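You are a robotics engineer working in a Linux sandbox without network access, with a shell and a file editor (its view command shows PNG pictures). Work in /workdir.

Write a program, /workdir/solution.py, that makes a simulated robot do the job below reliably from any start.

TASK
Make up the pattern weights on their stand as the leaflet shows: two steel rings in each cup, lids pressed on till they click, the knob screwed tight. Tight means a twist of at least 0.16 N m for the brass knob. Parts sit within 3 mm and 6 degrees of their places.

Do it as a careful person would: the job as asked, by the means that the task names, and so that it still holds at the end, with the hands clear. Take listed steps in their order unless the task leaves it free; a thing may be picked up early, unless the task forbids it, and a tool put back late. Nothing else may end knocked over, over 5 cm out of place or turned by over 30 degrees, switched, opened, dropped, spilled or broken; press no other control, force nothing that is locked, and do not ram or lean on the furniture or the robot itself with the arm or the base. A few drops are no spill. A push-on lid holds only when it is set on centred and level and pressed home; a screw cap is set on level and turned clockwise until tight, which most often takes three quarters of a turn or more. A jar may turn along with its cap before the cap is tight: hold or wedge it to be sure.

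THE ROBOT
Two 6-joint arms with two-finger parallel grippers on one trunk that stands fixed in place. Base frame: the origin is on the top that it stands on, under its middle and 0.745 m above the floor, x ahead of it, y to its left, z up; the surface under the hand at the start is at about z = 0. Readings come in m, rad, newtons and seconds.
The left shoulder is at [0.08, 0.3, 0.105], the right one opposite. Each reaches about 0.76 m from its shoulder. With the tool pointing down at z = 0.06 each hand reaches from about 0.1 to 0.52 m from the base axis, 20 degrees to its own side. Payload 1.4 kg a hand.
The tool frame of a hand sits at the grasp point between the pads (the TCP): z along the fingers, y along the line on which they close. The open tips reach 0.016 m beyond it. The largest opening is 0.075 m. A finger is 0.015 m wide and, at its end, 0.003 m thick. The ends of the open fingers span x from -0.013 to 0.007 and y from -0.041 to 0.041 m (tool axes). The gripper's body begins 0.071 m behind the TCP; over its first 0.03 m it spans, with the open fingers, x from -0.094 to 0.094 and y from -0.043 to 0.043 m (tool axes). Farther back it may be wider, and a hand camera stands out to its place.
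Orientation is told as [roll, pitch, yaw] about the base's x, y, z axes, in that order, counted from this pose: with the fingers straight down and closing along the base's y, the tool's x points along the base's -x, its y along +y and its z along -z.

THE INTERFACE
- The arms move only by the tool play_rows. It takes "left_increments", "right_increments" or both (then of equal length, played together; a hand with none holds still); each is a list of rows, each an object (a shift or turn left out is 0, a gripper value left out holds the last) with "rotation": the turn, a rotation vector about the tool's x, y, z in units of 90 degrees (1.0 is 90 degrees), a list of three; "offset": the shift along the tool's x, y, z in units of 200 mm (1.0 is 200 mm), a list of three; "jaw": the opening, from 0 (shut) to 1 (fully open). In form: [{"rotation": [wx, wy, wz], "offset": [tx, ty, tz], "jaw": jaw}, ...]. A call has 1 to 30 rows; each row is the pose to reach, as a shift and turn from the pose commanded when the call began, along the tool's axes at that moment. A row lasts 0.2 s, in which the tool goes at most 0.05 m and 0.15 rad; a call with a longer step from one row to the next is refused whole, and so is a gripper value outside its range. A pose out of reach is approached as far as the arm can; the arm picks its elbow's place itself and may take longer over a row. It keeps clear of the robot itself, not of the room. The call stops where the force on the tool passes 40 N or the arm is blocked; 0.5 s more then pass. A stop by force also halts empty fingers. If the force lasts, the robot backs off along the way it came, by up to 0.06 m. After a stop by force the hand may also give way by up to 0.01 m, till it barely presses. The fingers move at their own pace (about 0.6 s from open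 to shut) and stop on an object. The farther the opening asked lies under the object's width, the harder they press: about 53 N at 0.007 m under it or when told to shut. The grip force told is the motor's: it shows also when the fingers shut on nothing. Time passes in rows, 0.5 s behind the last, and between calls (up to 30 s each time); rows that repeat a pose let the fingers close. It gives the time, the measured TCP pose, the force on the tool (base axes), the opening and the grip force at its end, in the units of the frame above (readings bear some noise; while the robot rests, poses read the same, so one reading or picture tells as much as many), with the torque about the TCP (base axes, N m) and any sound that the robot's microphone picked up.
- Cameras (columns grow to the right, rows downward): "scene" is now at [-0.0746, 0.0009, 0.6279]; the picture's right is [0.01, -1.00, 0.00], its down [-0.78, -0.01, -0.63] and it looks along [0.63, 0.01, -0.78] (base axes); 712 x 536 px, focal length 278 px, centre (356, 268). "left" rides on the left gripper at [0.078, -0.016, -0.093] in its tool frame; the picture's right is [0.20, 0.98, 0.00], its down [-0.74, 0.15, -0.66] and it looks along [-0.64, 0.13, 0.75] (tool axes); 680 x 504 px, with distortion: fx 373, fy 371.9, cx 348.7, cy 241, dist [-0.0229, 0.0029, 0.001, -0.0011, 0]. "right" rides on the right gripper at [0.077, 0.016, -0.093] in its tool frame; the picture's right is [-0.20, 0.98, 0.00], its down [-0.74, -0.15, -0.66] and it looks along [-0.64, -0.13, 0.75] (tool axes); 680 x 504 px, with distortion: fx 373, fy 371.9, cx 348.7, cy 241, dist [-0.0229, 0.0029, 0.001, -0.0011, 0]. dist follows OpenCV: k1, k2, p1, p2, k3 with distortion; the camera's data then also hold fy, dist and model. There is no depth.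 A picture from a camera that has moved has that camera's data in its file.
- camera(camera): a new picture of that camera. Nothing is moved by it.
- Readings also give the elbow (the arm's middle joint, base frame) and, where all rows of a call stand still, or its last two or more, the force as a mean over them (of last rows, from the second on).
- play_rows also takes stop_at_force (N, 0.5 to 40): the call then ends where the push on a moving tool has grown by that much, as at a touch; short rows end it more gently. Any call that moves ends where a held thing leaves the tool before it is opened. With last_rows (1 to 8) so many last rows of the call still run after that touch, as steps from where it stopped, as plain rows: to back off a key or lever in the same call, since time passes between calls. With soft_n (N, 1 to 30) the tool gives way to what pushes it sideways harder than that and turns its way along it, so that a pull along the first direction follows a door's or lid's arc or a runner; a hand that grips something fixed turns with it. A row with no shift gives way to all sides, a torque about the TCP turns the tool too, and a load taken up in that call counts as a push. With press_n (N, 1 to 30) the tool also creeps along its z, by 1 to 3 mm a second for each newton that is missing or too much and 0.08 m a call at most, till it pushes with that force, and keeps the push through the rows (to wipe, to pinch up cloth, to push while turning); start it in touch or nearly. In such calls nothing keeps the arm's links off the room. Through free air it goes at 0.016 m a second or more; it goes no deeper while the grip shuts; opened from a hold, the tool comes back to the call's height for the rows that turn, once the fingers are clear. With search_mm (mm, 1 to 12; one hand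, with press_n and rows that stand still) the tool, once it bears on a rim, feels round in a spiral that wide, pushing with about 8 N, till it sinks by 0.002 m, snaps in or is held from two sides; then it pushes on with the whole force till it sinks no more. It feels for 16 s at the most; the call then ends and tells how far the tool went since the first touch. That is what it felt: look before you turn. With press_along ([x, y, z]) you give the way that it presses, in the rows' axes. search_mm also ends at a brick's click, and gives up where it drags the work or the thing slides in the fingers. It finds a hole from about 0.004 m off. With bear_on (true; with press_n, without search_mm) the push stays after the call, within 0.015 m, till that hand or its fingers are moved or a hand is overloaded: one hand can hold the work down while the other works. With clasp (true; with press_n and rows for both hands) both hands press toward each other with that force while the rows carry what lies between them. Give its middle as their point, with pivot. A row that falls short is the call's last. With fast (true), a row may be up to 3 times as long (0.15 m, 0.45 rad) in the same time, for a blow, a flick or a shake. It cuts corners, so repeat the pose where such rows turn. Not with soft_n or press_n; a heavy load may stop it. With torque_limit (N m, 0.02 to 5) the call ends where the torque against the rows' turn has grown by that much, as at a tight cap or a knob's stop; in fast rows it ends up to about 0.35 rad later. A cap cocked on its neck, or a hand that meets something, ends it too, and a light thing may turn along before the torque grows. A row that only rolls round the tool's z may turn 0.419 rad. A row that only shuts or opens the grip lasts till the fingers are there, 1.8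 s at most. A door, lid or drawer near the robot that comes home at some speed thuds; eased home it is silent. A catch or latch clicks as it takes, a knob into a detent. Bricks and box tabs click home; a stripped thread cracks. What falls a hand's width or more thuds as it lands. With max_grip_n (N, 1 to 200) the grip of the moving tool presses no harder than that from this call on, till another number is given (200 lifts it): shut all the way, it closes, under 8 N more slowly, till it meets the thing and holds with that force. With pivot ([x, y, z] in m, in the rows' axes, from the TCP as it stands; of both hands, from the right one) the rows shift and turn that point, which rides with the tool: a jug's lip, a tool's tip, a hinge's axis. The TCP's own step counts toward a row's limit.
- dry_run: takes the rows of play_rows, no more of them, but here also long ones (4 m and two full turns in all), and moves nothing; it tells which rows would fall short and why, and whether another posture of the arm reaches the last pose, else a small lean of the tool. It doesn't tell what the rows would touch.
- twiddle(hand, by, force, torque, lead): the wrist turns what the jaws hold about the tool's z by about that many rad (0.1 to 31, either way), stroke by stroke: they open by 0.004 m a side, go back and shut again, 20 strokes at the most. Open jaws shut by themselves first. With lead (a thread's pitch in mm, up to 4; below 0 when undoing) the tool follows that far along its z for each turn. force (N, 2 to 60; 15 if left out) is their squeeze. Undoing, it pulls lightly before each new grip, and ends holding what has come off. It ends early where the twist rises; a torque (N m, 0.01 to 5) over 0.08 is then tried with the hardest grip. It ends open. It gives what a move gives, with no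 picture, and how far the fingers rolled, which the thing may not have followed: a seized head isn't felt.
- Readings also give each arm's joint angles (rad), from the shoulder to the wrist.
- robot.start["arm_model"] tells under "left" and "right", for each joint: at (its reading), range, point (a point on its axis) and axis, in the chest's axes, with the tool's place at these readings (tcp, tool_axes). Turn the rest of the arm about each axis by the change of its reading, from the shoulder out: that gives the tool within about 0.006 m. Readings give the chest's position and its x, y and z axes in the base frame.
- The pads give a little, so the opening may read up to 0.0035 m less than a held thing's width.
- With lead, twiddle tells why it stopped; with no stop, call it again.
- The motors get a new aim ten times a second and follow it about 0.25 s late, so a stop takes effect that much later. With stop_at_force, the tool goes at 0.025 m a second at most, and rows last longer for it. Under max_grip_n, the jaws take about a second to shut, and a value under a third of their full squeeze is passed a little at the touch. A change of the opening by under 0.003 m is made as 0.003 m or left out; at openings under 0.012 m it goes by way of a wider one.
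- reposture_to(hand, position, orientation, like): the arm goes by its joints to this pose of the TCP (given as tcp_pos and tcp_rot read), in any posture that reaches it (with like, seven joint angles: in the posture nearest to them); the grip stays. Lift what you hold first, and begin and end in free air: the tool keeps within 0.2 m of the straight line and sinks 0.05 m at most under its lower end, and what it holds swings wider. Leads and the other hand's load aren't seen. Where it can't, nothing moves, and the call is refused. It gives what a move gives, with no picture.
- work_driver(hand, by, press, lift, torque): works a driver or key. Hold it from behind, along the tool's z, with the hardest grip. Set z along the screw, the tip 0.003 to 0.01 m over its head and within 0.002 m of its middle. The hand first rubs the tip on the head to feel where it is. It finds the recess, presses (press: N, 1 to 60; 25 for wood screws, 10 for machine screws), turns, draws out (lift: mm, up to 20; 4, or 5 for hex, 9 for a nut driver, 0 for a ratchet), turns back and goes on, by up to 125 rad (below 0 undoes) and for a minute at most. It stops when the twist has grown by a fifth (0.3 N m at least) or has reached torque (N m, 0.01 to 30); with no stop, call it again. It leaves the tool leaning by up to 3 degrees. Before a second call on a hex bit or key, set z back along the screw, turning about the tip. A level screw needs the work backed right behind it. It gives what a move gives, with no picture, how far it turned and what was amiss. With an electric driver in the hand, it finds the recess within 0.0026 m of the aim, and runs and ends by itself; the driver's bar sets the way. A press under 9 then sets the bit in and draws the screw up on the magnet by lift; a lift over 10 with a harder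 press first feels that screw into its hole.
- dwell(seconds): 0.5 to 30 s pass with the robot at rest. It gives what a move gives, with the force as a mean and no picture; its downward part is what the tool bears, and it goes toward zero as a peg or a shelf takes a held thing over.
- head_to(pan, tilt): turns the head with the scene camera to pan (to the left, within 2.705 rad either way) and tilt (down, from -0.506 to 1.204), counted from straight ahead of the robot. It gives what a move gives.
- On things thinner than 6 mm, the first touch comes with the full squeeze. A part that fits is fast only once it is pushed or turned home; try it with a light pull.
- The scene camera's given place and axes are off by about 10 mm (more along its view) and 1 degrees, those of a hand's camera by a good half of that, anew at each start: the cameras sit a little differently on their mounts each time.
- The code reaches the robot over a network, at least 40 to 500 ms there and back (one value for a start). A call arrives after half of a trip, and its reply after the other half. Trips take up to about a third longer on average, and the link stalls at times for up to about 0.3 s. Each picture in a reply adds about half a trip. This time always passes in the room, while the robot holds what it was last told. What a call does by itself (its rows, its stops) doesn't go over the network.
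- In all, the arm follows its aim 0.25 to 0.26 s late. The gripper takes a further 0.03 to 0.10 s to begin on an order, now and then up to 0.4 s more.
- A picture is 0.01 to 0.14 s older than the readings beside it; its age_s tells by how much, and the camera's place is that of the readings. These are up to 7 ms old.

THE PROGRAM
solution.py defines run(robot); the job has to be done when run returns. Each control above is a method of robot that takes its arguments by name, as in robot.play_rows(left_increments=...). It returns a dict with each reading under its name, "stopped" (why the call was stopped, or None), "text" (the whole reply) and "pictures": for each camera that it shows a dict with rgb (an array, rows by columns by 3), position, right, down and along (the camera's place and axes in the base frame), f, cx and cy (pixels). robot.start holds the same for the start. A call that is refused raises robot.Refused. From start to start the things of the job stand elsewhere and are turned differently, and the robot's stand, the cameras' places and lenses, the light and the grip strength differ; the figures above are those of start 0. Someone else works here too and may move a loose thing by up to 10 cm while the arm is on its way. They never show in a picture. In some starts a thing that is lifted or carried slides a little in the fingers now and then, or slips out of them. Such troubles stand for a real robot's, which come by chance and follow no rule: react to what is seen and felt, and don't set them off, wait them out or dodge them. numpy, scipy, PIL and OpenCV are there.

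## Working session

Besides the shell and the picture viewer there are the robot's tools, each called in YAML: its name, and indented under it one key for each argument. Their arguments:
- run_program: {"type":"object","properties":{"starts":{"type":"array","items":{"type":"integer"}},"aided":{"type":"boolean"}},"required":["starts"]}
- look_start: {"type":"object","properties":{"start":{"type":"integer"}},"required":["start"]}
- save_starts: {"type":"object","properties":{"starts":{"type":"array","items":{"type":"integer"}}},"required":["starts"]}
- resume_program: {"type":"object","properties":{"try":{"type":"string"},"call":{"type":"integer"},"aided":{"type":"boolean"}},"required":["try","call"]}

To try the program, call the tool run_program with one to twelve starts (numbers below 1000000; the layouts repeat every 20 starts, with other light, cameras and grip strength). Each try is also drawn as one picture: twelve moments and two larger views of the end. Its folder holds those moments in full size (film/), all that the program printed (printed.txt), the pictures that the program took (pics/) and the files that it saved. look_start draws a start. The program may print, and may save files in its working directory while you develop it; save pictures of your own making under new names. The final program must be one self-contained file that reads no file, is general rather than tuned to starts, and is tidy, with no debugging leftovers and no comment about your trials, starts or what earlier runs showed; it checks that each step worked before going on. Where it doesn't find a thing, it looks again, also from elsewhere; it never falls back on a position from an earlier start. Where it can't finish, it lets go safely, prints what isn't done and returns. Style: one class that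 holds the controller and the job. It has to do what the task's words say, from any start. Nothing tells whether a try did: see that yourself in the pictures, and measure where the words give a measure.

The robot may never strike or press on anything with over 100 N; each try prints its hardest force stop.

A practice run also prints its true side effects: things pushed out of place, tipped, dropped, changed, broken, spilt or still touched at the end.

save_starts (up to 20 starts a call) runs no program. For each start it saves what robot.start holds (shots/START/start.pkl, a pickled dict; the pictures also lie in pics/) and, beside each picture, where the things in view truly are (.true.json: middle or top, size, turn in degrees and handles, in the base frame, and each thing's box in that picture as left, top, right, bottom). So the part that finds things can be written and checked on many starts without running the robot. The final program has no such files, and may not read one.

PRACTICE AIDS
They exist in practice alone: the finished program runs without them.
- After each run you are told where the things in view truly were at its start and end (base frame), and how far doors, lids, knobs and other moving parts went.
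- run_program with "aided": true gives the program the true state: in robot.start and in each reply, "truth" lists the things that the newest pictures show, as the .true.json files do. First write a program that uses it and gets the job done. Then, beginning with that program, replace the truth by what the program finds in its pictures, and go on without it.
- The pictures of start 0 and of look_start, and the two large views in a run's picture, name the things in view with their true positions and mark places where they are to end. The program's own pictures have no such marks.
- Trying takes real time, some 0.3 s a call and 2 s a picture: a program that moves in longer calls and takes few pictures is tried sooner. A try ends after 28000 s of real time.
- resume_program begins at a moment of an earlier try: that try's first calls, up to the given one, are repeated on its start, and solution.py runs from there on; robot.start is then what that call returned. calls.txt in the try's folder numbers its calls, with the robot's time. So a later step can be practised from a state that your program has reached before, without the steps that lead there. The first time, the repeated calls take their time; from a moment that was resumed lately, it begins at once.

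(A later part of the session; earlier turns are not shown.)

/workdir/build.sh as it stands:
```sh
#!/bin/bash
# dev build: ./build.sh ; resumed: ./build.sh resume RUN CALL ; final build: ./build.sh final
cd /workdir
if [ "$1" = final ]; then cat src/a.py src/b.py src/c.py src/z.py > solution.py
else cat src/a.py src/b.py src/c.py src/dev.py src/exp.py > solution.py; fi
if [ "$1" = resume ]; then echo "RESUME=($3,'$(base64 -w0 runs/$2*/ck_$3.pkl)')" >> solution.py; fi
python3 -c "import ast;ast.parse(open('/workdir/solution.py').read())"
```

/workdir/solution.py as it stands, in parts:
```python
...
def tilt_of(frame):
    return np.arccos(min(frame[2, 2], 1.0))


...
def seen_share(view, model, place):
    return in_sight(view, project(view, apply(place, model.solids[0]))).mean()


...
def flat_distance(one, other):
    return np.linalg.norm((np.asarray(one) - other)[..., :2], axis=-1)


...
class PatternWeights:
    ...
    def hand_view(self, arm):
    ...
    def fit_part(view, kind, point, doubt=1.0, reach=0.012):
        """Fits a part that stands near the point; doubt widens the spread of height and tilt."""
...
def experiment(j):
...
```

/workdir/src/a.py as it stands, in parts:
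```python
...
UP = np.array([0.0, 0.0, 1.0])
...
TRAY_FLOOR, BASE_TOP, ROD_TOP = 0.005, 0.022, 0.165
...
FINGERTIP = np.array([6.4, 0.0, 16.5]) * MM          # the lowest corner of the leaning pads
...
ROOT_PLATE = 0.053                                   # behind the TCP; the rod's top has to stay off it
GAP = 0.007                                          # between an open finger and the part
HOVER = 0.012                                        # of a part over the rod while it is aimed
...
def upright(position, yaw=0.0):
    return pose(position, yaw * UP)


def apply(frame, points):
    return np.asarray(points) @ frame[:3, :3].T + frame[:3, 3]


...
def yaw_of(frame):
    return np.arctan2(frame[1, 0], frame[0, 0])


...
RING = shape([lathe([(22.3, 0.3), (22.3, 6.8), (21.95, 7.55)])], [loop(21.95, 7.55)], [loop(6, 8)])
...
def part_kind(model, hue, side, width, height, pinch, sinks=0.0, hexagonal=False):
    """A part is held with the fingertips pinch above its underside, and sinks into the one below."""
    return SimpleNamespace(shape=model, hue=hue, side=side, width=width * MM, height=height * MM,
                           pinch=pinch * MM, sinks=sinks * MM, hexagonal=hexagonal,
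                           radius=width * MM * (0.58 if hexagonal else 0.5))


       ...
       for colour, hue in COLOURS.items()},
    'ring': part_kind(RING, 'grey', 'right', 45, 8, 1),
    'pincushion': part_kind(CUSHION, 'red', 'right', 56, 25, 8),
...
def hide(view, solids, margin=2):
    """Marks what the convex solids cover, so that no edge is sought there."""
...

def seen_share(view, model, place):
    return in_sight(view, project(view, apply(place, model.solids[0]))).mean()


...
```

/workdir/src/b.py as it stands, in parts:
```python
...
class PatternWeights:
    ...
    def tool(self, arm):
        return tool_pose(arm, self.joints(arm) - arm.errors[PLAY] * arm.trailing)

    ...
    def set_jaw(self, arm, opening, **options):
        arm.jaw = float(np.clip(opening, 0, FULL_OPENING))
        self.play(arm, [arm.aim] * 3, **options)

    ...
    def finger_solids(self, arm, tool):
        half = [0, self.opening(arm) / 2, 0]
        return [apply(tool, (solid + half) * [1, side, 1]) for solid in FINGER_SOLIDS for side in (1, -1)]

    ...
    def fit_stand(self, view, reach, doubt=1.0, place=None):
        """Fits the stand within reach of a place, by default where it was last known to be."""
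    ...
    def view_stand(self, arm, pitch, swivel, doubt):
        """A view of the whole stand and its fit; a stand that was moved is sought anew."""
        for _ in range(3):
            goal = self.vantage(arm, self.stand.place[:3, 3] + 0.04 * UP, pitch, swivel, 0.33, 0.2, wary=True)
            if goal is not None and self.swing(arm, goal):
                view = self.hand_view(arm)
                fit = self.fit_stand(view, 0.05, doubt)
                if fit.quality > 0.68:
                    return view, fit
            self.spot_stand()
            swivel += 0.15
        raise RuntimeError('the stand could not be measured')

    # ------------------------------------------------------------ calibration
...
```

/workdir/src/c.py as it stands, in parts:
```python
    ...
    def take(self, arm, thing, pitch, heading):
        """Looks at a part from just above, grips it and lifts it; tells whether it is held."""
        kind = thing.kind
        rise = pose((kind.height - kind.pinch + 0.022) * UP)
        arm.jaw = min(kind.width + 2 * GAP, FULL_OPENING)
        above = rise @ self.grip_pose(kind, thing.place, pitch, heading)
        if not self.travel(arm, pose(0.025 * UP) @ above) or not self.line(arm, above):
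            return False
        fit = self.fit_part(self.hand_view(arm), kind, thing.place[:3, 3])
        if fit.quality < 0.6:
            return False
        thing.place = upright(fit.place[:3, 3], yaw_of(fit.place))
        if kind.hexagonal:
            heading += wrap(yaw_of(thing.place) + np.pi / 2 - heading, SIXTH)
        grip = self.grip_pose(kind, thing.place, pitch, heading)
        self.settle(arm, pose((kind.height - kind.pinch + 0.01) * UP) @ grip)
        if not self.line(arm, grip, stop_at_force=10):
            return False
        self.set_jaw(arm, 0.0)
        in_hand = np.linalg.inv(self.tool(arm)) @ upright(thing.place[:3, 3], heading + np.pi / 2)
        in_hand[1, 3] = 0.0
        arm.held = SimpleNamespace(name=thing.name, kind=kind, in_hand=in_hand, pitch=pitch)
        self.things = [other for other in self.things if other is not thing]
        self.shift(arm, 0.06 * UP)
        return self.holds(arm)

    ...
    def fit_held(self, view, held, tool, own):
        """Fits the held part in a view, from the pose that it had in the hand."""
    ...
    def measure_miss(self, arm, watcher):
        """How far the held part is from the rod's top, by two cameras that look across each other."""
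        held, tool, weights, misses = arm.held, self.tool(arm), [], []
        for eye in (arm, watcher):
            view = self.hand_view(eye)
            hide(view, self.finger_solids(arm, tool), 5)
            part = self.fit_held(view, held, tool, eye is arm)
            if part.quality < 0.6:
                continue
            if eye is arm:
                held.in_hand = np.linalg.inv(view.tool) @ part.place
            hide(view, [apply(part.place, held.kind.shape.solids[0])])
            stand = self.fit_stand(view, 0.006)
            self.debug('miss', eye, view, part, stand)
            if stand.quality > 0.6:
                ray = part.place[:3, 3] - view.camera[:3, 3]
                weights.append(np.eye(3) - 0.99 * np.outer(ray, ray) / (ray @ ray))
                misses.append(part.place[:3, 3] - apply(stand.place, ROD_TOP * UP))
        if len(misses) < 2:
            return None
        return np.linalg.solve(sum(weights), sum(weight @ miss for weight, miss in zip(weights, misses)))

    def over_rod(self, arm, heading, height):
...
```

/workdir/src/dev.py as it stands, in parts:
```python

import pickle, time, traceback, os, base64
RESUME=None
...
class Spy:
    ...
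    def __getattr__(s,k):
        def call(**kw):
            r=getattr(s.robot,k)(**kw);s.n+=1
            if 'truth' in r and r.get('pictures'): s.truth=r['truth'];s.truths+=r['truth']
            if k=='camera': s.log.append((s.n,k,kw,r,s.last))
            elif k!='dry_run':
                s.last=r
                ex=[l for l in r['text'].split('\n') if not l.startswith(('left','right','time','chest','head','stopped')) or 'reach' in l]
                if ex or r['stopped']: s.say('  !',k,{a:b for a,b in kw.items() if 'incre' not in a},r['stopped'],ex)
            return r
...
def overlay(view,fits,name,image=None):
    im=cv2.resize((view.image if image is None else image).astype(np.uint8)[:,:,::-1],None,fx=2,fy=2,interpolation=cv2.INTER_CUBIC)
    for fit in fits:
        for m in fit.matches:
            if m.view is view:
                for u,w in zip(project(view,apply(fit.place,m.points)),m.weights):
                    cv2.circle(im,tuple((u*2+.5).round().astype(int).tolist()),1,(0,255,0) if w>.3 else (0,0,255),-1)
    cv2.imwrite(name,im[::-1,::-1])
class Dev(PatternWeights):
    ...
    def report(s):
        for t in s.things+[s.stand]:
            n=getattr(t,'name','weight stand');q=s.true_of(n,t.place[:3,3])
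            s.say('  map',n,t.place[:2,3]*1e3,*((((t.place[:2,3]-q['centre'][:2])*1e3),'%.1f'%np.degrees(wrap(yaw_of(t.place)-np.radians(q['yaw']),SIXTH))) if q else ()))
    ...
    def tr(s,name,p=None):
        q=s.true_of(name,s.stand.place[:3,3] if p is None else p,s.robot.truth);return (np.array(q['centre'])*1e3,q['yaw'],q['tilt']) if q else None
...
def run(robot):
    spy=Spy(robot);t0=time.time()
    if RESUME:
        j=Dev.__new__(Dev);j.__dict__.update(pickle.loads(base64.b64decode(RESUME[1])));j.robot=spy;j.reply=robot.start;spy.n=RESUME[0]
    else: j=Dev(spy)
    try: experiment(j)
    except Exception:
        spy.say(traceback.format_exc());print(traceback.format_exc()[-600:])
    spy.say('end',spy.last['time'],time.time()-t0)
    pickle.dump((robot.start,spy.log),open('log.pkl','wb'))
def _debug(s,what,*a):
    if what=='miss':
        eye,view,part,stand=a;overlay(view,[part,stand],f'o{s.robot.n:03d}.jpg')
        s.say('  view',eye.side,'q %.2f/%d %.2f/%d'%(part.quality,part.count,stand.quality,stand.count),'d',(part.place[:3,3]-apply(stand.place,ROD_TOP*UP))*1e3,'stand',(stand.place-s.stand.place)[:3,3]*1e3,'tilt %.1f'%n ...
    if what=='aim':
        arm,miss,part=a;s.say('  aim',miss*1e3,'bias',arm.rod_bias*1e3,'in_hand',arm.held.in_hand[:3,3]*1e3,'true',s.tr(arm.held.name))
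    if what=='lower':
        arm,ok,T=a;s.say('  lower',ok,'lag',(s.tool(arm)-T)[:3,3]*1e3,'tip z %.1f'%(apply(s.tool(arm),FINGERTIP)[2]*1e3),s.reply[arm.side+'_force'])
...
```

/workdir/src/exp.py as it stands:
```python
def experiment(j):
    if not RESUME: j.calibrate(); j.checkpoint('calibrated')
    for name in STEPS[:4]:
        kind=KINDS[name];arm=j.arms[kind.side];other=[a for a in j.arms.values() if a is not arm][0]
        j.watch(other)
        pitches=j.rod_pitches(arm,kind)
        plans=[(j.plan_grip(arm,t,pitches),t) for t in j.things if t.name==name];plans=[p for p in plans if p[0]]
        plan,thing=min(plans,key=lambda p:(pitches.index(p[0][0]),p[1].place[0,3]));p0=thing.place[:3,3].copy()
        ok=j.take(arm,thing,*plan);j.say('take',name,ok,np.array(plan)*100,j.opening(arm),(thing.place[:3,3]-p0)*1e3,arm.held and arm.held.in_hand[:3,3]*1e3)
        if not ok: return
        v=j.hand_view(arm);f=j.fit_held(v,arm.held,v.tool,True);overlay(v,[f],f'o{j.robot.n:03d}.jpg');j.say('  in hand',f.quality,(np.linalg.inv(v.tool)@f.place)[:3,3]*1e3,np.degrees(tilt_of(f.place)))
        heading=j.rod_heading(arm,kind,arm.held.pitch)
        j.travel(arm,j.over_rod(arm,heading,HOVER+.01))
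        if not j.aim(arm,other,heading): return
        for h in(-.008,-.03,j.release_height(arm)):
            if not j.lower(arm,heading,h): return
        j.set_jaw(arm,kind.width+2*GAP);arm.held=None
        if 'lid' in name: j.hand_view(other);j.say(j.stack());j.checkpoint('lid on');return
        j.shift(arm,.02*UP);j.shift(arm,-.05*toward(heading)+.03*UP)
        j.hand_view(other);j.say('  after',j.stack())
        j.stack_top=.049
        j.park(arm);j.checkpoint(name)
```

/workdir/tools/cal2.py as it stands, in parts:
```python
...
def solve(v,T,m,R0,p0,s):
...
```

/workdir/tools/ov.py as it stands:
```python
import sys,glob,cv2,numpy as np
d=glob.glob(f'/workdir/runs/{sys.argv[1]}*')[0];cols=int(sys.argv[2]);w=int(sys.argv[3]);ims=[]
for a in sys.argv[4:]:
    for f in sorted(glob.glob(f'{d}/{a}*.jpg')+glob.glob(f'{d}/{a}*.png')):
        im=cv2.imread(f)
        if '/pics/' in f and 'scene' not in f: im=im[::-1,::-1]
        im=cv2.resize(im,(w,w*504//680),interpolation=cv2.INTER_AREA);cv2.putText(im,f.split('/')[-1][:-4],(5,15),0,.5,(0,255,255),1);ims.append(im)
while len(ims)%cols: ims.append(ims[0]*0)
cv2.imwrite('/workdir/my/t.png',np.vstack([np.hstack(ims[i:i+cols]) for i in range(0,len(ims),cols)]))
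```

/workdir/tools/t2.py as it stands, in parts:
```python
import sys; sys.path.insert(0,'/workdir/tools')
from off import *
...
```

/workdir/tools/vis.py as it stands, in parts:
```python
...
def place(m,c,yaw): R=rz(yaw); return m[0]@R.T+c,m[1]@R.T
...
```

View /workdir/my/t.png

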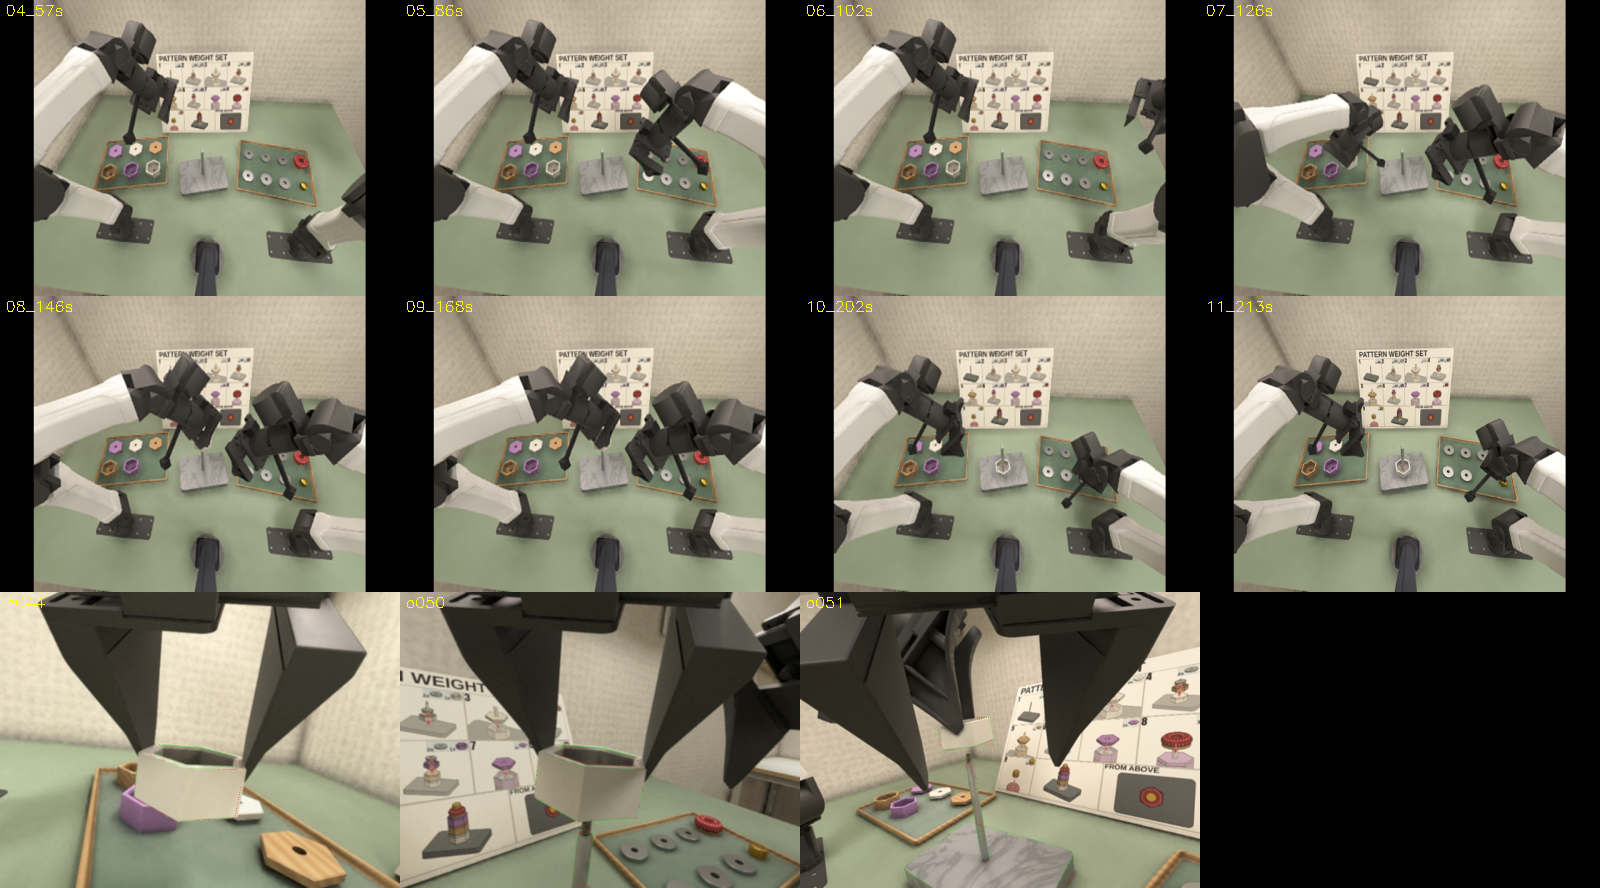

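```bash
cd /workdir && cat tools/off.py; tail -12 runs/014_start17/calls.txt; ls runs/014_start17/pics | tail -4; head -40 runs/014_start17/log.txt | cut -c1-200
```

```text
import sys,pickle,glob,os,time; sys.path.insert(0,'/workdir')
from solution import *
def load(run):
    d=glob.glob(f'/workdir/runs/{run}*')[0];st,log=pickle.load(open(d+'/log.pkl','rb'));return d,st,log
class Fake:
    def __init__(s,st): s.start=st;s.Refused=Exception;s.n=0;s.truths=list(st.get('truth',[]));s.truth=s.truths;s.quiet=False
    def say(s,*a):
        if not s.quiet: print(f'[{s.n}]',*a)
    def camera(s,camera): return s.entry[3]
    def at(s,j,e):
        s.entry=e;s.n=e[0];j.reply=e[4];s.truth=e[3].get('truth',[]);s.truths+=s.truth;return e[2]['camera']
def recal(run,quiet=False,n=15):
    d,st,log=load(run);os.chdir(d);f=Fake(st);f.quiet=quiet;j=Dev(f);cnt={'left':0,'right':0}
    for e in log[:n]:
        h=f.at(j,e)
        if h=='scene':
            v=j.scene_view();j.stand=SimpleNamespace(place=stand_spot(v,j.greens['scene'])[1]);continue
        i=cnt[h];cnt[h]+=1;j.fits=[]
        j.sight(j.arms[h],j.hand_view(j.arms[h]),5 if i<2 else 2 if i<4 else 3,i>=4)
    j.review_sightings();return j,f,log
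if __name__=='__main__':
    t=time.time();j,f,log=recal(sys.argv[1]);j.report()
    for s in j.sightings: print(len(s.pairs),s.jitter*1e3,end=';')
    for a in j.arms.values(): print('\n',np.degrees(a.errors[:6]),a.errors[6:]*1e3)
    print(time.time()-t)
60 181.5 s play_rows
61 181.9 s camera
62 185.1 s play_rows
63 188.8 s play_rows
64 194.2 s play_rows
65 195.7 s play_rows
66 196.1 s camera
67 201.8 s play_rows
68 206.8 s play_rows
69 208.8 s play_rows
70 210.8 s play_rows
71 213.1 s play_rows
082_right.json
082_right.png
088_right.json
088_right.png
[7] mount left 0.88 [ 0.1 -0.   2.  -4.2 -6.2  7.4  2.   0.4  0.2  0.4  0.8  0.4]
[7]  parts wooden cup:0.99 white cup:0.93 purple cup:0.93 white lid:0.97 purple lid:0.84 wooden lid:0.75
[7] sight left 6 deg [0.  0.1 0.1 2.1 1.7 0.1] mm [ 7.2 -3.7  0.1] jit [-0. -0.  0.  0.  0.  0.]
[9]  parts purple cup:0.99 wooden cup:0.85 wooden lid:0.99 white lid:0.97 purple lid:0.97
[9] sight left 5 deg [ 0.   0.6  0.3  1.6  1.5 -1.4] mm [ 6.  -4.2  2.8] jit [-0.3 -0.  -0.  -0.2  1.2  0.8]
[11]  parts white cup:0.97 purple lid:1.00 purple cup:0.91 white lid:0.92 wooden lid:0.99
[11] sight left 5 deg [ 0.   0.6  0.8  1.3  2.  -0.7] mm [ 6.8 -4.7  4.6] jit [-0.3 -0.1 -0.1  0.   1.2 -0.2]
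[13]  parts purple cup:0.97 wooden cup:0.86 wooden lid:0.99 white lid:0.97 purple lid:1.00
[13] sight left 5 deg [ 0.   0.7  0.7  1.4  1.9 -0.7] mm [ 6.6 -4.6  4.6] jit [-0.1  0.   0.1  0.1  0.4  0.2]
[15] sight left 1 deg [ 0.   0.7  0.7  1.4  2.  -0.9] mm [ 6.8 -4.9  5. ] jit [-0.  -0.   0.1  0.7 -1.   0. ]
[17] sight left 1 deg [ 0.   0.8  0.8  1.4  2.  -1. ] mm [ 6.8 -5.1  5.2] jit [ 0.   0.   0.1  0.3 -1.   0.1]
[19] sight left 1 deg [ 0.   0.5  0.7  1.5  2.1 -1.4] mm [ 7.2 -5.4  4. ] jit [-0.  -0.  -0.1  0.7 -0.7 -0.4]
[22] mount right 0.89 [-3.2 -2.5  0.5 -9.   1.4  4.6  2.   0.4  0.2  0.4  0.8  0.4]
[22]  parts ring:0.92 ring:0.92 ring:0.92 ring:0.97 ring:0.82 pincushion:0.86 knob:0.86
[22] sight right 7 deg [ 0.   0.2  0.1  4.6  0.8 -0. ] mm [15.5  2.  -1. ] jit [-0. -0.  0. -0.  0.  0.]
[24]  parts ring:0.91 ring:0.90 ring:0.93 pincushion:0.95 ring:0.88 ring:0.92
[24] sight right 6 deg [ 0.  -0.3  0.3  5.   1.1  1.3] mm [17.2  1.8 -3.8] jit [-0.2 -0.  -0.1 -0.4  1.1  0.4]
[26]  parts ring:0.91 ring:0.92 ring:0.87 ring:0.97 ring:0.94 pincushion:0.94 knob:0.97
[26] sight right 7 deg [ 0.  -0.2  0.2  5.   0.6  0.3] mm [17.   1.3 -4.9] jit [-0.3  0.1 -0.1  0.3  1.2 -0.4]
[28]  parts ring:0.97 ring:0.96 ring:0.99 ring:0.83 ring:0.81 pincushion:0.92 knob:0.75
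[28] sight right 7 deg [ 0.   0.2 -0.1  5.3  0.6 -0.2] mm [16.9  1.6 -4.8] jit [-0.1 -0.2  0.1 -1.7 -0.6 -1.4]
[30] sight right 1 deg [ 0.4  0.1 -0.3  5.5  0.8 -0.4] mm [20.8 -3.1 -5.8] jit [ 0.  -0.  -0.1 -1.5 -0.9  0.1]
[32] sight right 1 deg [ 0.5 -0.  -1.   6.3  0.9 -0.5] mm [21.4 -2.  -9.6] jit [ 0.   0.1 -0.1 -0.9 -1.2  0. ]
[34] sight right 1 deg [ 0.6  0.5 -0.2  5.2  0.8 -0.9] mm [19.9 -3.4 -4.5] jit [-0.2 -0.1 -0.1 -2.5 -0.5  0.5]
[35] checkpoint calibrated 102.0
[43] take white cup True [ 70. 121.] 0.0552 [-1.1  1.4 -0. ] [15.9  0.  27.4]
[44]   in hand 0.8558139534883721 [14.   0.9 29.8] 0.9026880170807222
[50]   view left q 0.81/212 0.80/69 d [-0.   0.5 12. ] stand [ 0.2 -1.7 -0.3] tilt 1.2
[51]   view right q 0.80/61 0.88/248 d [ 0.3 -1.  13.2] stand [0.4 0.7 0.6] tilt 1.0
[51]   aim [ 0.7  0.1 12.4] bias [-0.5 -0.6 -0.4] in_hand [15.3 -0.1 27.9] true (array([259.,  34., 191.]), 163.0, 2)
[55]   lower True lag [0.4 0.1 1. ] tip z 172.0 [1.0, -0.9, 0.8]
[56]   lower True lag [-0.1  0.1  0.3] tip z 149.3 [0.3, 0.1, 0.2]
[57]   lower True lag [-0.3  0.4  0.1] tip z 75.7 [0.1, -0.2, 0.3]
[61]   after [('stand', 259, 35, 83, -78.0, 0), ('cup', 259, 34, 37, 163.0, 0)]
[62] checkpoint white cup 185.1
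[71] take ring False [ 76.  -62.6] 0.0 [-2.7  3.8  2.4] [ 4.4  0.  16.3]
[71] end 213.1 98.87779211997986
```

```bash
cd /workdir && cat > tools/off.py <<'E'
import sys,pickle,glob,os,time; sys.path.insert(0,'/workdir')
import importlib,solution
from solution import *
def load(run):
    d=glob.glob(f'/workdir/runs/{run}*')[0];st,log=pickle.load(open(d+'/log.pkl','rb'));return d,st,log
class Fake:
    def __init__(s,st): s.start=st;s.Refused=Exception;s.n=0;s.truths=list(st.get('truth',[]));s.truth=s.truths;s.quiet=False
    def say(s,*a):
        if not s.quiet: print(f'[{s.n}]',*a)
    def camera(s,camera): return s.entry[3]
    def at(s,j,e):
        s.entry=e;s.n=e[0];j.reply=e[4];s.truth=e[3].get('truth',[]);s.truths+=s.truth
        if len(e)>5:
            for k,(t,h) in e[5].items(): j.arms[k].trailing=t;j.arms[k].held=h
        return e[2]['camera']
def restore(run,ck,ckrun=None):
    d,st,log=load(run);f=Fake(st);j=Dev.__new__(Dev)
    j.__dict__.update(pickle.load(open(glob.glob(f'/workdir/runs/{ckrun or run}*')[0]+f'/ck_{ck}.pkl','rb')));j.robot=f;j.reply=st
    return j,f,{e[0]:e for e in log}
E
python3 - <<'E'
p='/workdir/src/dev.py';s=open(p).read()
s=s.replace("s.log.append((s.n,k,kw,r,s.last))","s.log.append((s.n,k,kw,r,s.last,copy.deepcopy({h:(a.trailing,a.held) for h,a in s.j.arms.items()})))").replace("os, base64","os, base64, copy")
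s=s.replace("    try: experiment(j)","    spy.j=j\n    try: experiment(j)")
open(p,'w').write(s)
E
cat > /tmp/t.py <<'E'
import sys;sys.path.insert(0,'/workdir/tools')
from off import *
j,f,L=restore('014',35);f.at(j,L[7]);
for e in L.values(): f.at(j,e)
f.truths=list(L[22][3]['truth'])+list(L[7][3]['truth'])+list(L[34][3]['truth']);f.truths=f.truths[::-1]
j.report()
arm=j.arms['right'];f.at(j,L[66]);arm.trailing=np.zeros(6);v=j.hand_view(arm)
t=min(j.things,key=lambda t:flat_distance(t.place[:3,3],[.254,-.295,0]))
fit=j.fit_part(v,t.kind,t.place[:3,3]);print((fit.place-t.place)[:3,3]*1e3,fit.quality,np.degrees(tilt_of(fit.place)),v.camera[:3,3]*1e3,t.place[:3,3]*1e3)
fits=[fit]
for u in j.things:
    if u is not t and seen_share(v,u.kind.shape,u.place)>.5:
        g=j.fit_part(v,u.kind,u.place[:3,3]);fits.append(g);print(u.name,(g.place-u.place)[:3,3]*1e3,g.quality,np.linalg.norm(u.place[:3,3]-v.camera[:3,3]))
overlay(v,fits,'/workdir/my/t.png')
E
python3 /tmp/t.py
```

```text
[66]   map wooden cup [230.4 428.7] [-6.6  1.7] 0.0
[66]   map white cup [260.  246.1] [-7.   0.1] 0.4
[66]   map purple cup [245.3 337.2] [-6.7  0.2] 0.1
[66]   map white lid [344.1 353.3] [-5.9  0.3] 0.1
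[66]   map purple lid [329.6 444.6] [-5.4  0.6] 0.0
[66]   map wooden lid [358.5 262.3] [-7.5  0.3] 0.0
[66]   map ring [ 266.7 -155. ] [-4.3 -3. ] -24.4
[66]   map ring [ 259.7 -225.9] [-3.3 -1.9] -22.2
[66]   map ring [ 345.9 -307.3] [-2.1 -0.3] -24.2
[66]   map ring [ 359.6 -164.9] [-6.4 -0.9] -23.8
[66]   map ring [ 252.3 -297.4] [-1.7 -2.4] -22.1
[66]   map pincushion [ 339.3 -375.9] [-0.7 -0.9] -22.4
[66]   map knob [ 244.9 -366.1] [-1.1 -2.1] -22.6
[66]   map ring [ 352.8 -236. ] [-4.2 -1. ] -22.5
[66]   map weight stand [253.2  34. ] [-5.8 -1. ] 0.4
[ 2.2 -1.1 -0.1] 0.7708333333333334 0.7870054820833322 [ 161.9 -212.9   69. ] [ 252.3 -297.4    5. ]
ring [ 0.4 -0.1 -0. ] 0.9146341463414634 0.21655085204644228
pincushion [-1.1  1.1  1. ] 0.9152542372881356 0.24929382795091892
knob [-0.1  2.4  2.3] 0.8163265306122449 0.1856340734049092
ring [ 2.7 -0.6 -1. ] 0.9 0.20264407234709728
```

View /workdir/my/t.png

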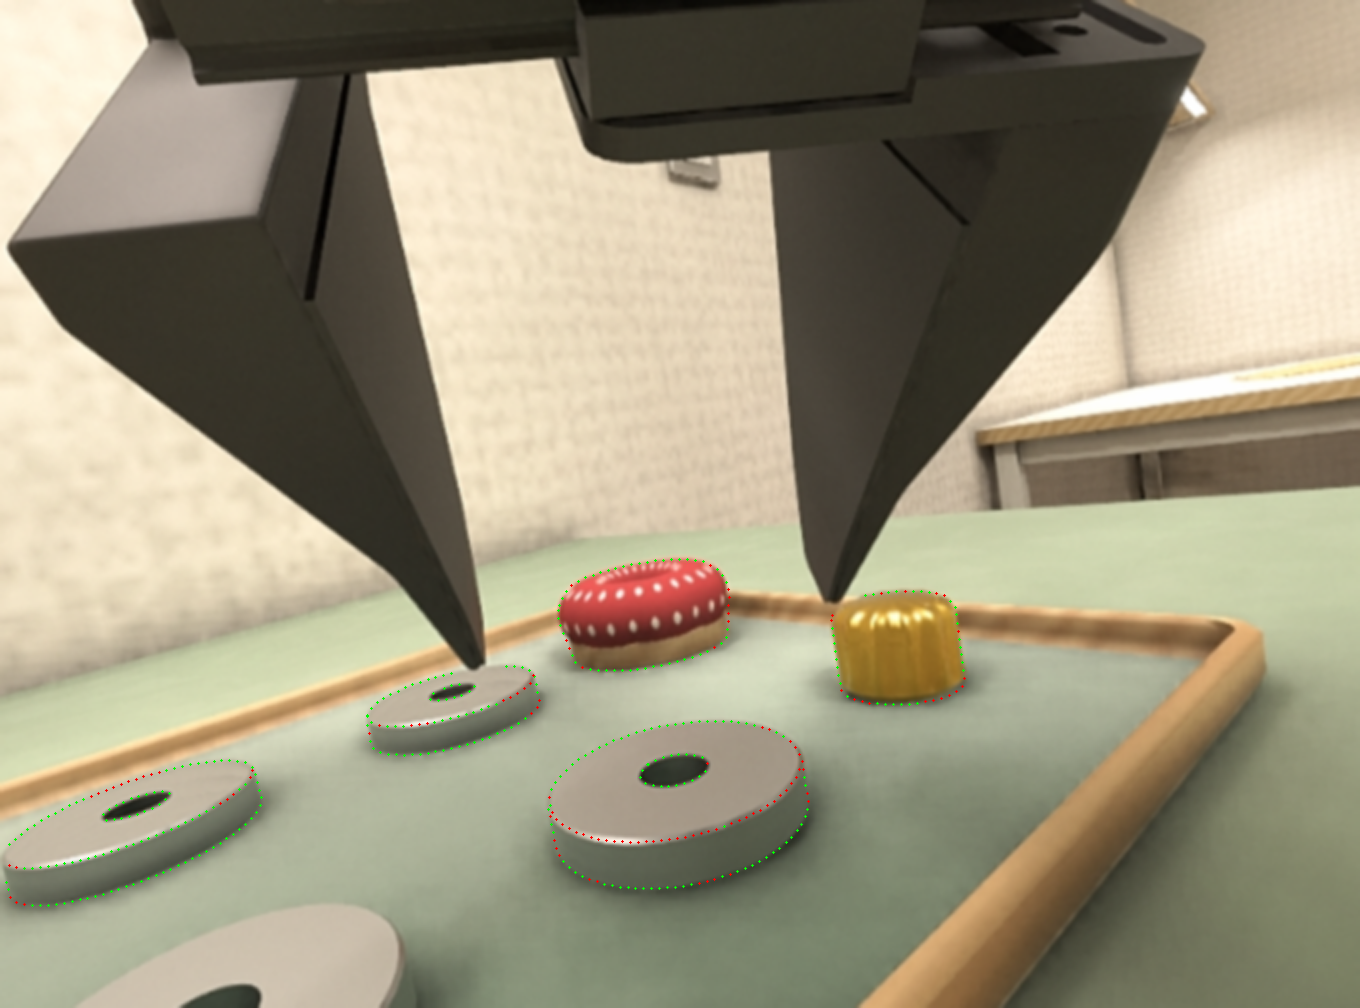

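```bash
cd /workdir && cat > /tmp/t.py <<'E'
import sys;sys.path.insert(0,'/workdir/tools')
from off import *
j,f,L=restore('014',35)
arm=j.arms['right'];f.at(j,L[66]);arm.trailing=np.zeros(6);v=j.hand_view(arm)
t=min(j.things,key=lambda t:flat_distance(t.place[:3,3],[.254,-.295,0]))
rng=np.random.default_rng(0);bad=None
for doubt in(1,.25):
  for k in range(6):
    arm.trailing=rng.choice([-1,1],6);v=j.hand_view(arm)
    fit=j.fit_part(v,t.kind,t.place[:3,3]+np.r_[rng.normal(size=2)*.002,0],doubt);d=(fit.place-t.place)[:3,3]*1e3;print(doubt,d,'%.2f'%fit.quality,'%.1f'%np.degrees(tilt_of(fit.place)))
    if d[2]>1.5: bad=v,fit
if bad:
    overlay(bad[0],[bad[1]],'/workdir/my/t.png');im=cv2.imread('/workdir/my/t.png');cv2.imwrite('/workdir/my/t.png',cv2.resize(im[690:920,520:850],None,fx=3,fy=3))
E
python3 /tmp/t.py
```

```text
1 [ 2.4 -1.8  0.2] 0.77 0.8
1 [-2.1  3.1  2.7] 0.75 0.4
1 [-2.5  3.4  3. ] 0.74 0.3
1 [-2.2  2.4  2.5] 0.74 0.4
1 [ 2.1 -1.2 -0.2] 0.80 0.9
1 [-2.5  3.   2.3] 0.74 0.4
0.25 [ 1.7 -0.8  0.3] 0.74 0.0
0.25 [-2.   2.7  1.6] 0.71 0.0
0.25 [-1.7  2.   1.8] 0.72 0.1
0.25 [ 1.4 -0.1  0.2] 0.76 0.0
0.25 [-1.5  2.5  1.7] 0.74 0.1
0.25 [ 1.6 -1.  -0.1] 0.75 0.0
```

View /workdir/my/t.png

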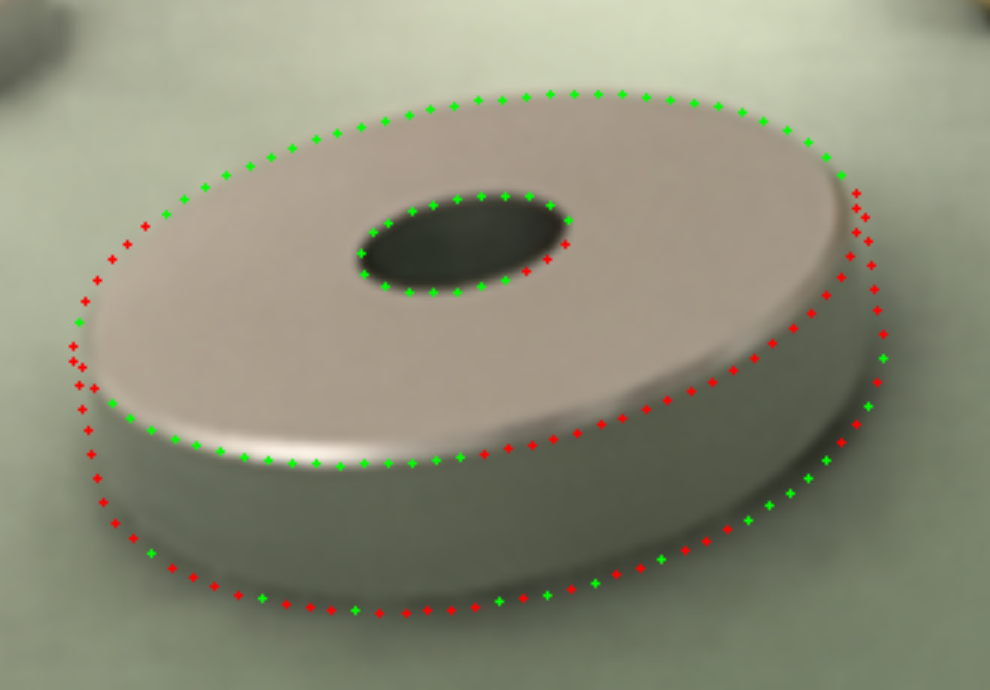

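```bash
cd /workdir && python3 - <<'E'
p='/workdir/src/a.py';s=open(p).read()
s=s.replace('''def seen_share(''','''def sighted(view, point):
    """A point from one view with its certainty: high across the line of sight, low along it."""
    ray = point - view.camera[:3, 3]
    along = np.outer(ray, ray) / (ray @ ray)
    return point, (np.eye(3) - along) / 0.0005 ** 2 + along / 0.006 ** 2


def blend(*estimates):
    """The likeliest point, given estimates of it as (point, certainty)."""
    return np.linalg.solve(sum(certainty for _, certainty in estimates),
                           sum(certainty @ point for point, certainty in estimates))


def seen_share(''')
s=s.replace("part_kind(RING, 'grey', 'right', 45, 8, 1)","part_kind(RING, 'grey', 'right', 45, 8, -1)")
s=s.replace("GAP = 0.007 ","MAP_CERTAINTY = np.diag([0.0015, 0.0015, 0.001]) ** 0\nGAP = 0.007 ").replace("np.diag([0.0015, 0.0015, 0.001]) ** 0","np.diag(np.array([0.0015, 0.0015, 0.001]) ** -2)")
open(p,'w').write(s)
p='/workdir/src/c.py';s=open(p).read()
s=s.replace('''        fit = self.fit_part(self.hand_view(arm), kind, thing.place[:3, 3])
        if fit.quality < 0.6:
            return False
        thing.place = upright(fit.place[:3, 3], yaw_of(fit.place))
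''','''        view = self.hand_view(arm)
        fit = self.fit_part(view, kind, thing.place[:3, 3])
        self.debug('hover', view, thing, fit)
        if fit.quality < 0.6:
            return False
        thing.place = upright(blend((thing.place[:3, 3], MAP_CERTAINTY), sighted(view, fit.place[:3, 3])),
                              yaw_of(fit.place))
''')
s=s.replace("        self.set_jaw(arm, 0.0)\n","        self.debug('grip', arm, thing, grip)\n        self.set_jaw(arm, 0.0, max_grip_n=25)\n")
s=s.replace("held, tool, weights, misses = arm.held, self.tool(arm), [], []","held, tool, misses = arm.held, self.tool(arm), []")
s=s.replace('''                held.in_hand = np.linalg.inv(view.tool) @ part.place
''','''                place = part.place.copy()
                place[:3, 3] = blend((apply(view.tool, held.in_hand[:3, 3]), MAP_CERTAINTY), sighted(view, place[:3, 3]))
                held.in_hand = np.linalg.inv(view.tool) @ place
''')
s=s.replace('''                ray = part.place[:3, 3] - view.camera[:3, 3]
                weights.append(np.eye(3) - 0.99 * np.outer(ray, ray) / (ray @ ray))
                misses.append(part.place[:3, 3] - apply(stand.place, ROD_TOP * UP))
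        if len(misses) < 2:
            return None
        return np.linalg.solve(sum(weights), sum(weight @ miss for weight, miss in zip(weights, misses)))
''','''                point, certainty = sighted(view, part.place[:3, 3])
                misses.append((point - apply(stand.place, ROD_TOP * UP), certainty))
        return blend(*misses) if len(misses) == 2 else None
''')
open(p,'w').write(s)
p='/workdir/src/dev.py';s=open(p).read()
s=s.replace("    if what=='aim':","""    if what=='hover':
        view,thing,fit=a;overlay(view,[fit],f'o{s.robot.n:03d}.jpg');s.say('  hover',thing.name,'q %.2f'%fit.quality,(fit.place-thing.place)[:3,3]*1e3,'blend',(blend((thing.place[:3,3],MAP_CERTAINTY),sighted(view,fit.place[:3,3]))-thing.place[:3,3])*1e3)
    if what=='grip':
        arm,thing,T=a;h=yaw_of(T)+np.pi;s.say('  grip lag (fwd,left,up)',(s.tool(arm)-T)[:3,3]@upright(UP,h)[:3,:3]*1e3,'tip z %.1f'%(apply(s.tool(arm),FINGERTIP)[2]*1e3),s.reply[arm.side+'_force'])
    if what=='aim':""")
open(p,'w').write(s)
p='/workdir/src/exp.py';s=open(p).read()
s=s.replace("STEPS[:4]","STEPS[1:4]")
open(p,'w').write(s)
E
./build.sh resume 014 62
```

```text
(no output)
```

resume_program:
  try: "014_start17"
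  call: 62
  aided: true

```text
start 17: the program ran to its end; ended at 233 s after 15 calls; force stops 0; side effects: weights ring4 is still touched; picture: runs/015_start17/film.png
truly, at the start (base frame, m): weight stand middle [0.338, 0.038, 0.083], turned -100.0 degrees; weight cup middle [0.267, 0.246, 0.018], turned -81.0 degrees; steel ring middle [0.271, -0.152, 0.009], turned -97.0 degrees; steel ring middle [0.366, -0.164, 0.009], turned -97.0 degrees; steel ring middle [0.263, -0.224, 0.009], turned -97.0 degrees; steel ring middle [0.357, -0.235, 0.009], turned -97.0 degrees; weight cup middle [0.252, 0.337, 0.018], turned -81.0 degrees; steel ring middle [0.254, -0.295, 0.009], turned -97.0 degrees; steel ring middle [0.348, -0.307, 0.009], turned -97.0 degrees; ring pincushion middle [0.34, -0.375, 0.018], turned -97.0 degrees; weight lid middle [0.35, 0.353, 0.012], turned -81.0 degrees; weight lid middle [0.366, 0.262, 0.012], turned -81.0 degrees; weight lid middle [0.335, 0.444, 0.012], turned -81.0 degrees; brass knob middle [0.246, -0.364, 0.015], turned -97.0 degrees; cup tray middle [0.301, 0.345, 0.007], turned -81.0 degrees; ring tray middle [0.308, -0.263, 0.007], turned -97.0 degrees
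truly, at the end (base frame, m): weight stand middle [0.259, 0.035, 0.083], turned -78.0 degrees; weight cup middle [0.259, 0.034, 0.037], turned 163.0 degrees; steel ring middle [0.271, -0.152, 0.009], turned -97.0 degrees; steel ring middle [0.366, -0.164, 0.009], turned -97.0 degrees; weight cup middle [0.237, 0.427, 0.018], turned -81.0 degrees; steel ring middle [0.263, -0.224, 0.009], turned -97.0 degrees; steel ring middle [0.357, -0.235, 0.009], turned -97.0 degrees; weight cup middle [0.252, 0.337, 0.018], turned -81.0 degrees; steel ring middle [0.257, 0.035, 0.179], turned -2.0 degrees; steel ring middle [0.348, -0.307, 0.009], turned -97.0 degrees; ring pincushion middle [0.34, -0.375, 0.018], turned -97.0 degrees; weight lid middle [0.35, 0.353, 0.012], turned -81.0 degrees; weight lid middle [0.366, 0.262, 0.012], turned -81.0 degrees; weight lid middle [0.335, 0.444, 0.012], turned -81.0 degrees; brass knob middle [0.246, -0.364, 0.015], turned -97.0 degrees; cup tray middle [0.301, 0.345, 0.007], turned -81.0 degrees
```

```bash
cd /workdir && cat runs/015_start17/log.txt | cut -c1-260; ls runs/015_start17/pics; python3 tools/ov.py 015 2 800 o07 pics/*[0-9]_left
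```

```text
[66]   hover ring q 0.81 [ 1.6 -0.6 -0.2] blend [0.7 0.2 0.3]
[68]   grip lag (fwd,left,up) [-0.6 -1.4 -0.6] tip z 5.7 [-0.6, 0.6, 1.9]
[70] take ring True [ 76.  -62.6] 0.044 [0.7 0.2 0.3] [ 6.3  0.  16.3]
[71]   in hand 0.990909090909091 [ 5.5  0.4 17.8] 0.8460088051915607
[76]   view right q 0.86/111 0.80/86 d [-2.8 -1.   9.5] stand [0.1 1.3 1.5] tilt 7.8
[77] end 230.9 26.17588758468628
089_right.json
089_right.png
095_right.json
095_right.png
102_right.json
102_right.png
103_left.json
103_left.png
```

View /workdir/my/t.png

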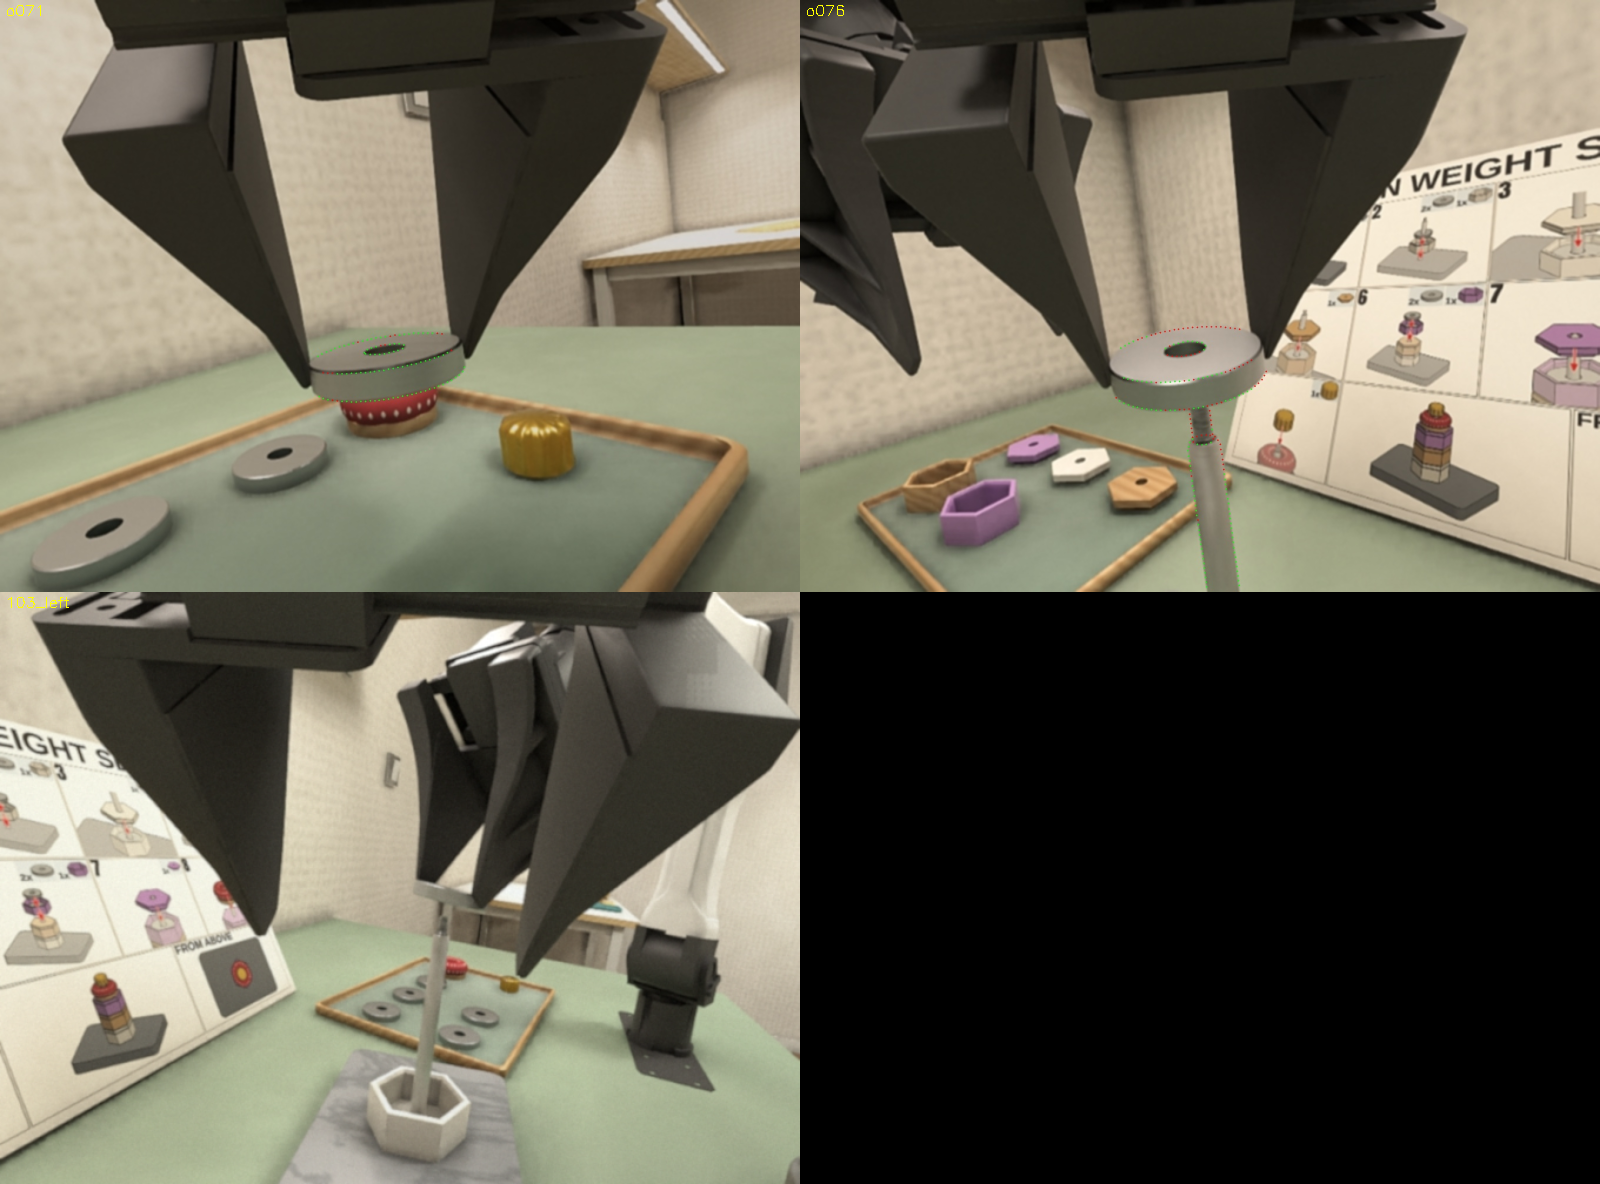

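```bash
cd /workdir && cat > /tmp/t.py <<'E'
import sys;sys.path.insert(0,'/workdir/tools')
from off import *
j,f,L=restore('015',62,'014')
R,Lf=j.arms['right'],j.arms['left']
f.at(j,L[77]);tool=j.tool(R);v=j.hand_view(Lf);hide(v,j.finger_solids(R,tool),5)
p=j.fit_held(v,R.held,tool,False);st=j.fit_stand(v,.006);print(p.quality,p.count,(p.place-tool@R.held.in_hand)[:3,3]*1e3,st.quality,st.count,(st.place-j.stand.place)[:3,3]*1e3,f.truth and j.tr('ring'))
im=v.image.copy();im[v.hidden]=im[v.hidden]*.7+[60,0,0]
overlay(v,[p,st],'/workdir/my/t.png',im);im=cv2.imread('/workdir/my/t.png');cv2.imwrite('/workdir/my/t.png',cv2.resize(im[440:640,640:900],None,fx=4,fy=4,interpolation=cv2.INTER_NEAREST))
E
python3 /tmp/t.py
```

```text
0.5416666666666666 24 [ 0.   0.4 -1.2] 0.8702702702702703 185 [-1.8 -1.5  0.4] (array([257.,  35., 179.]), -2.0, 8)
```

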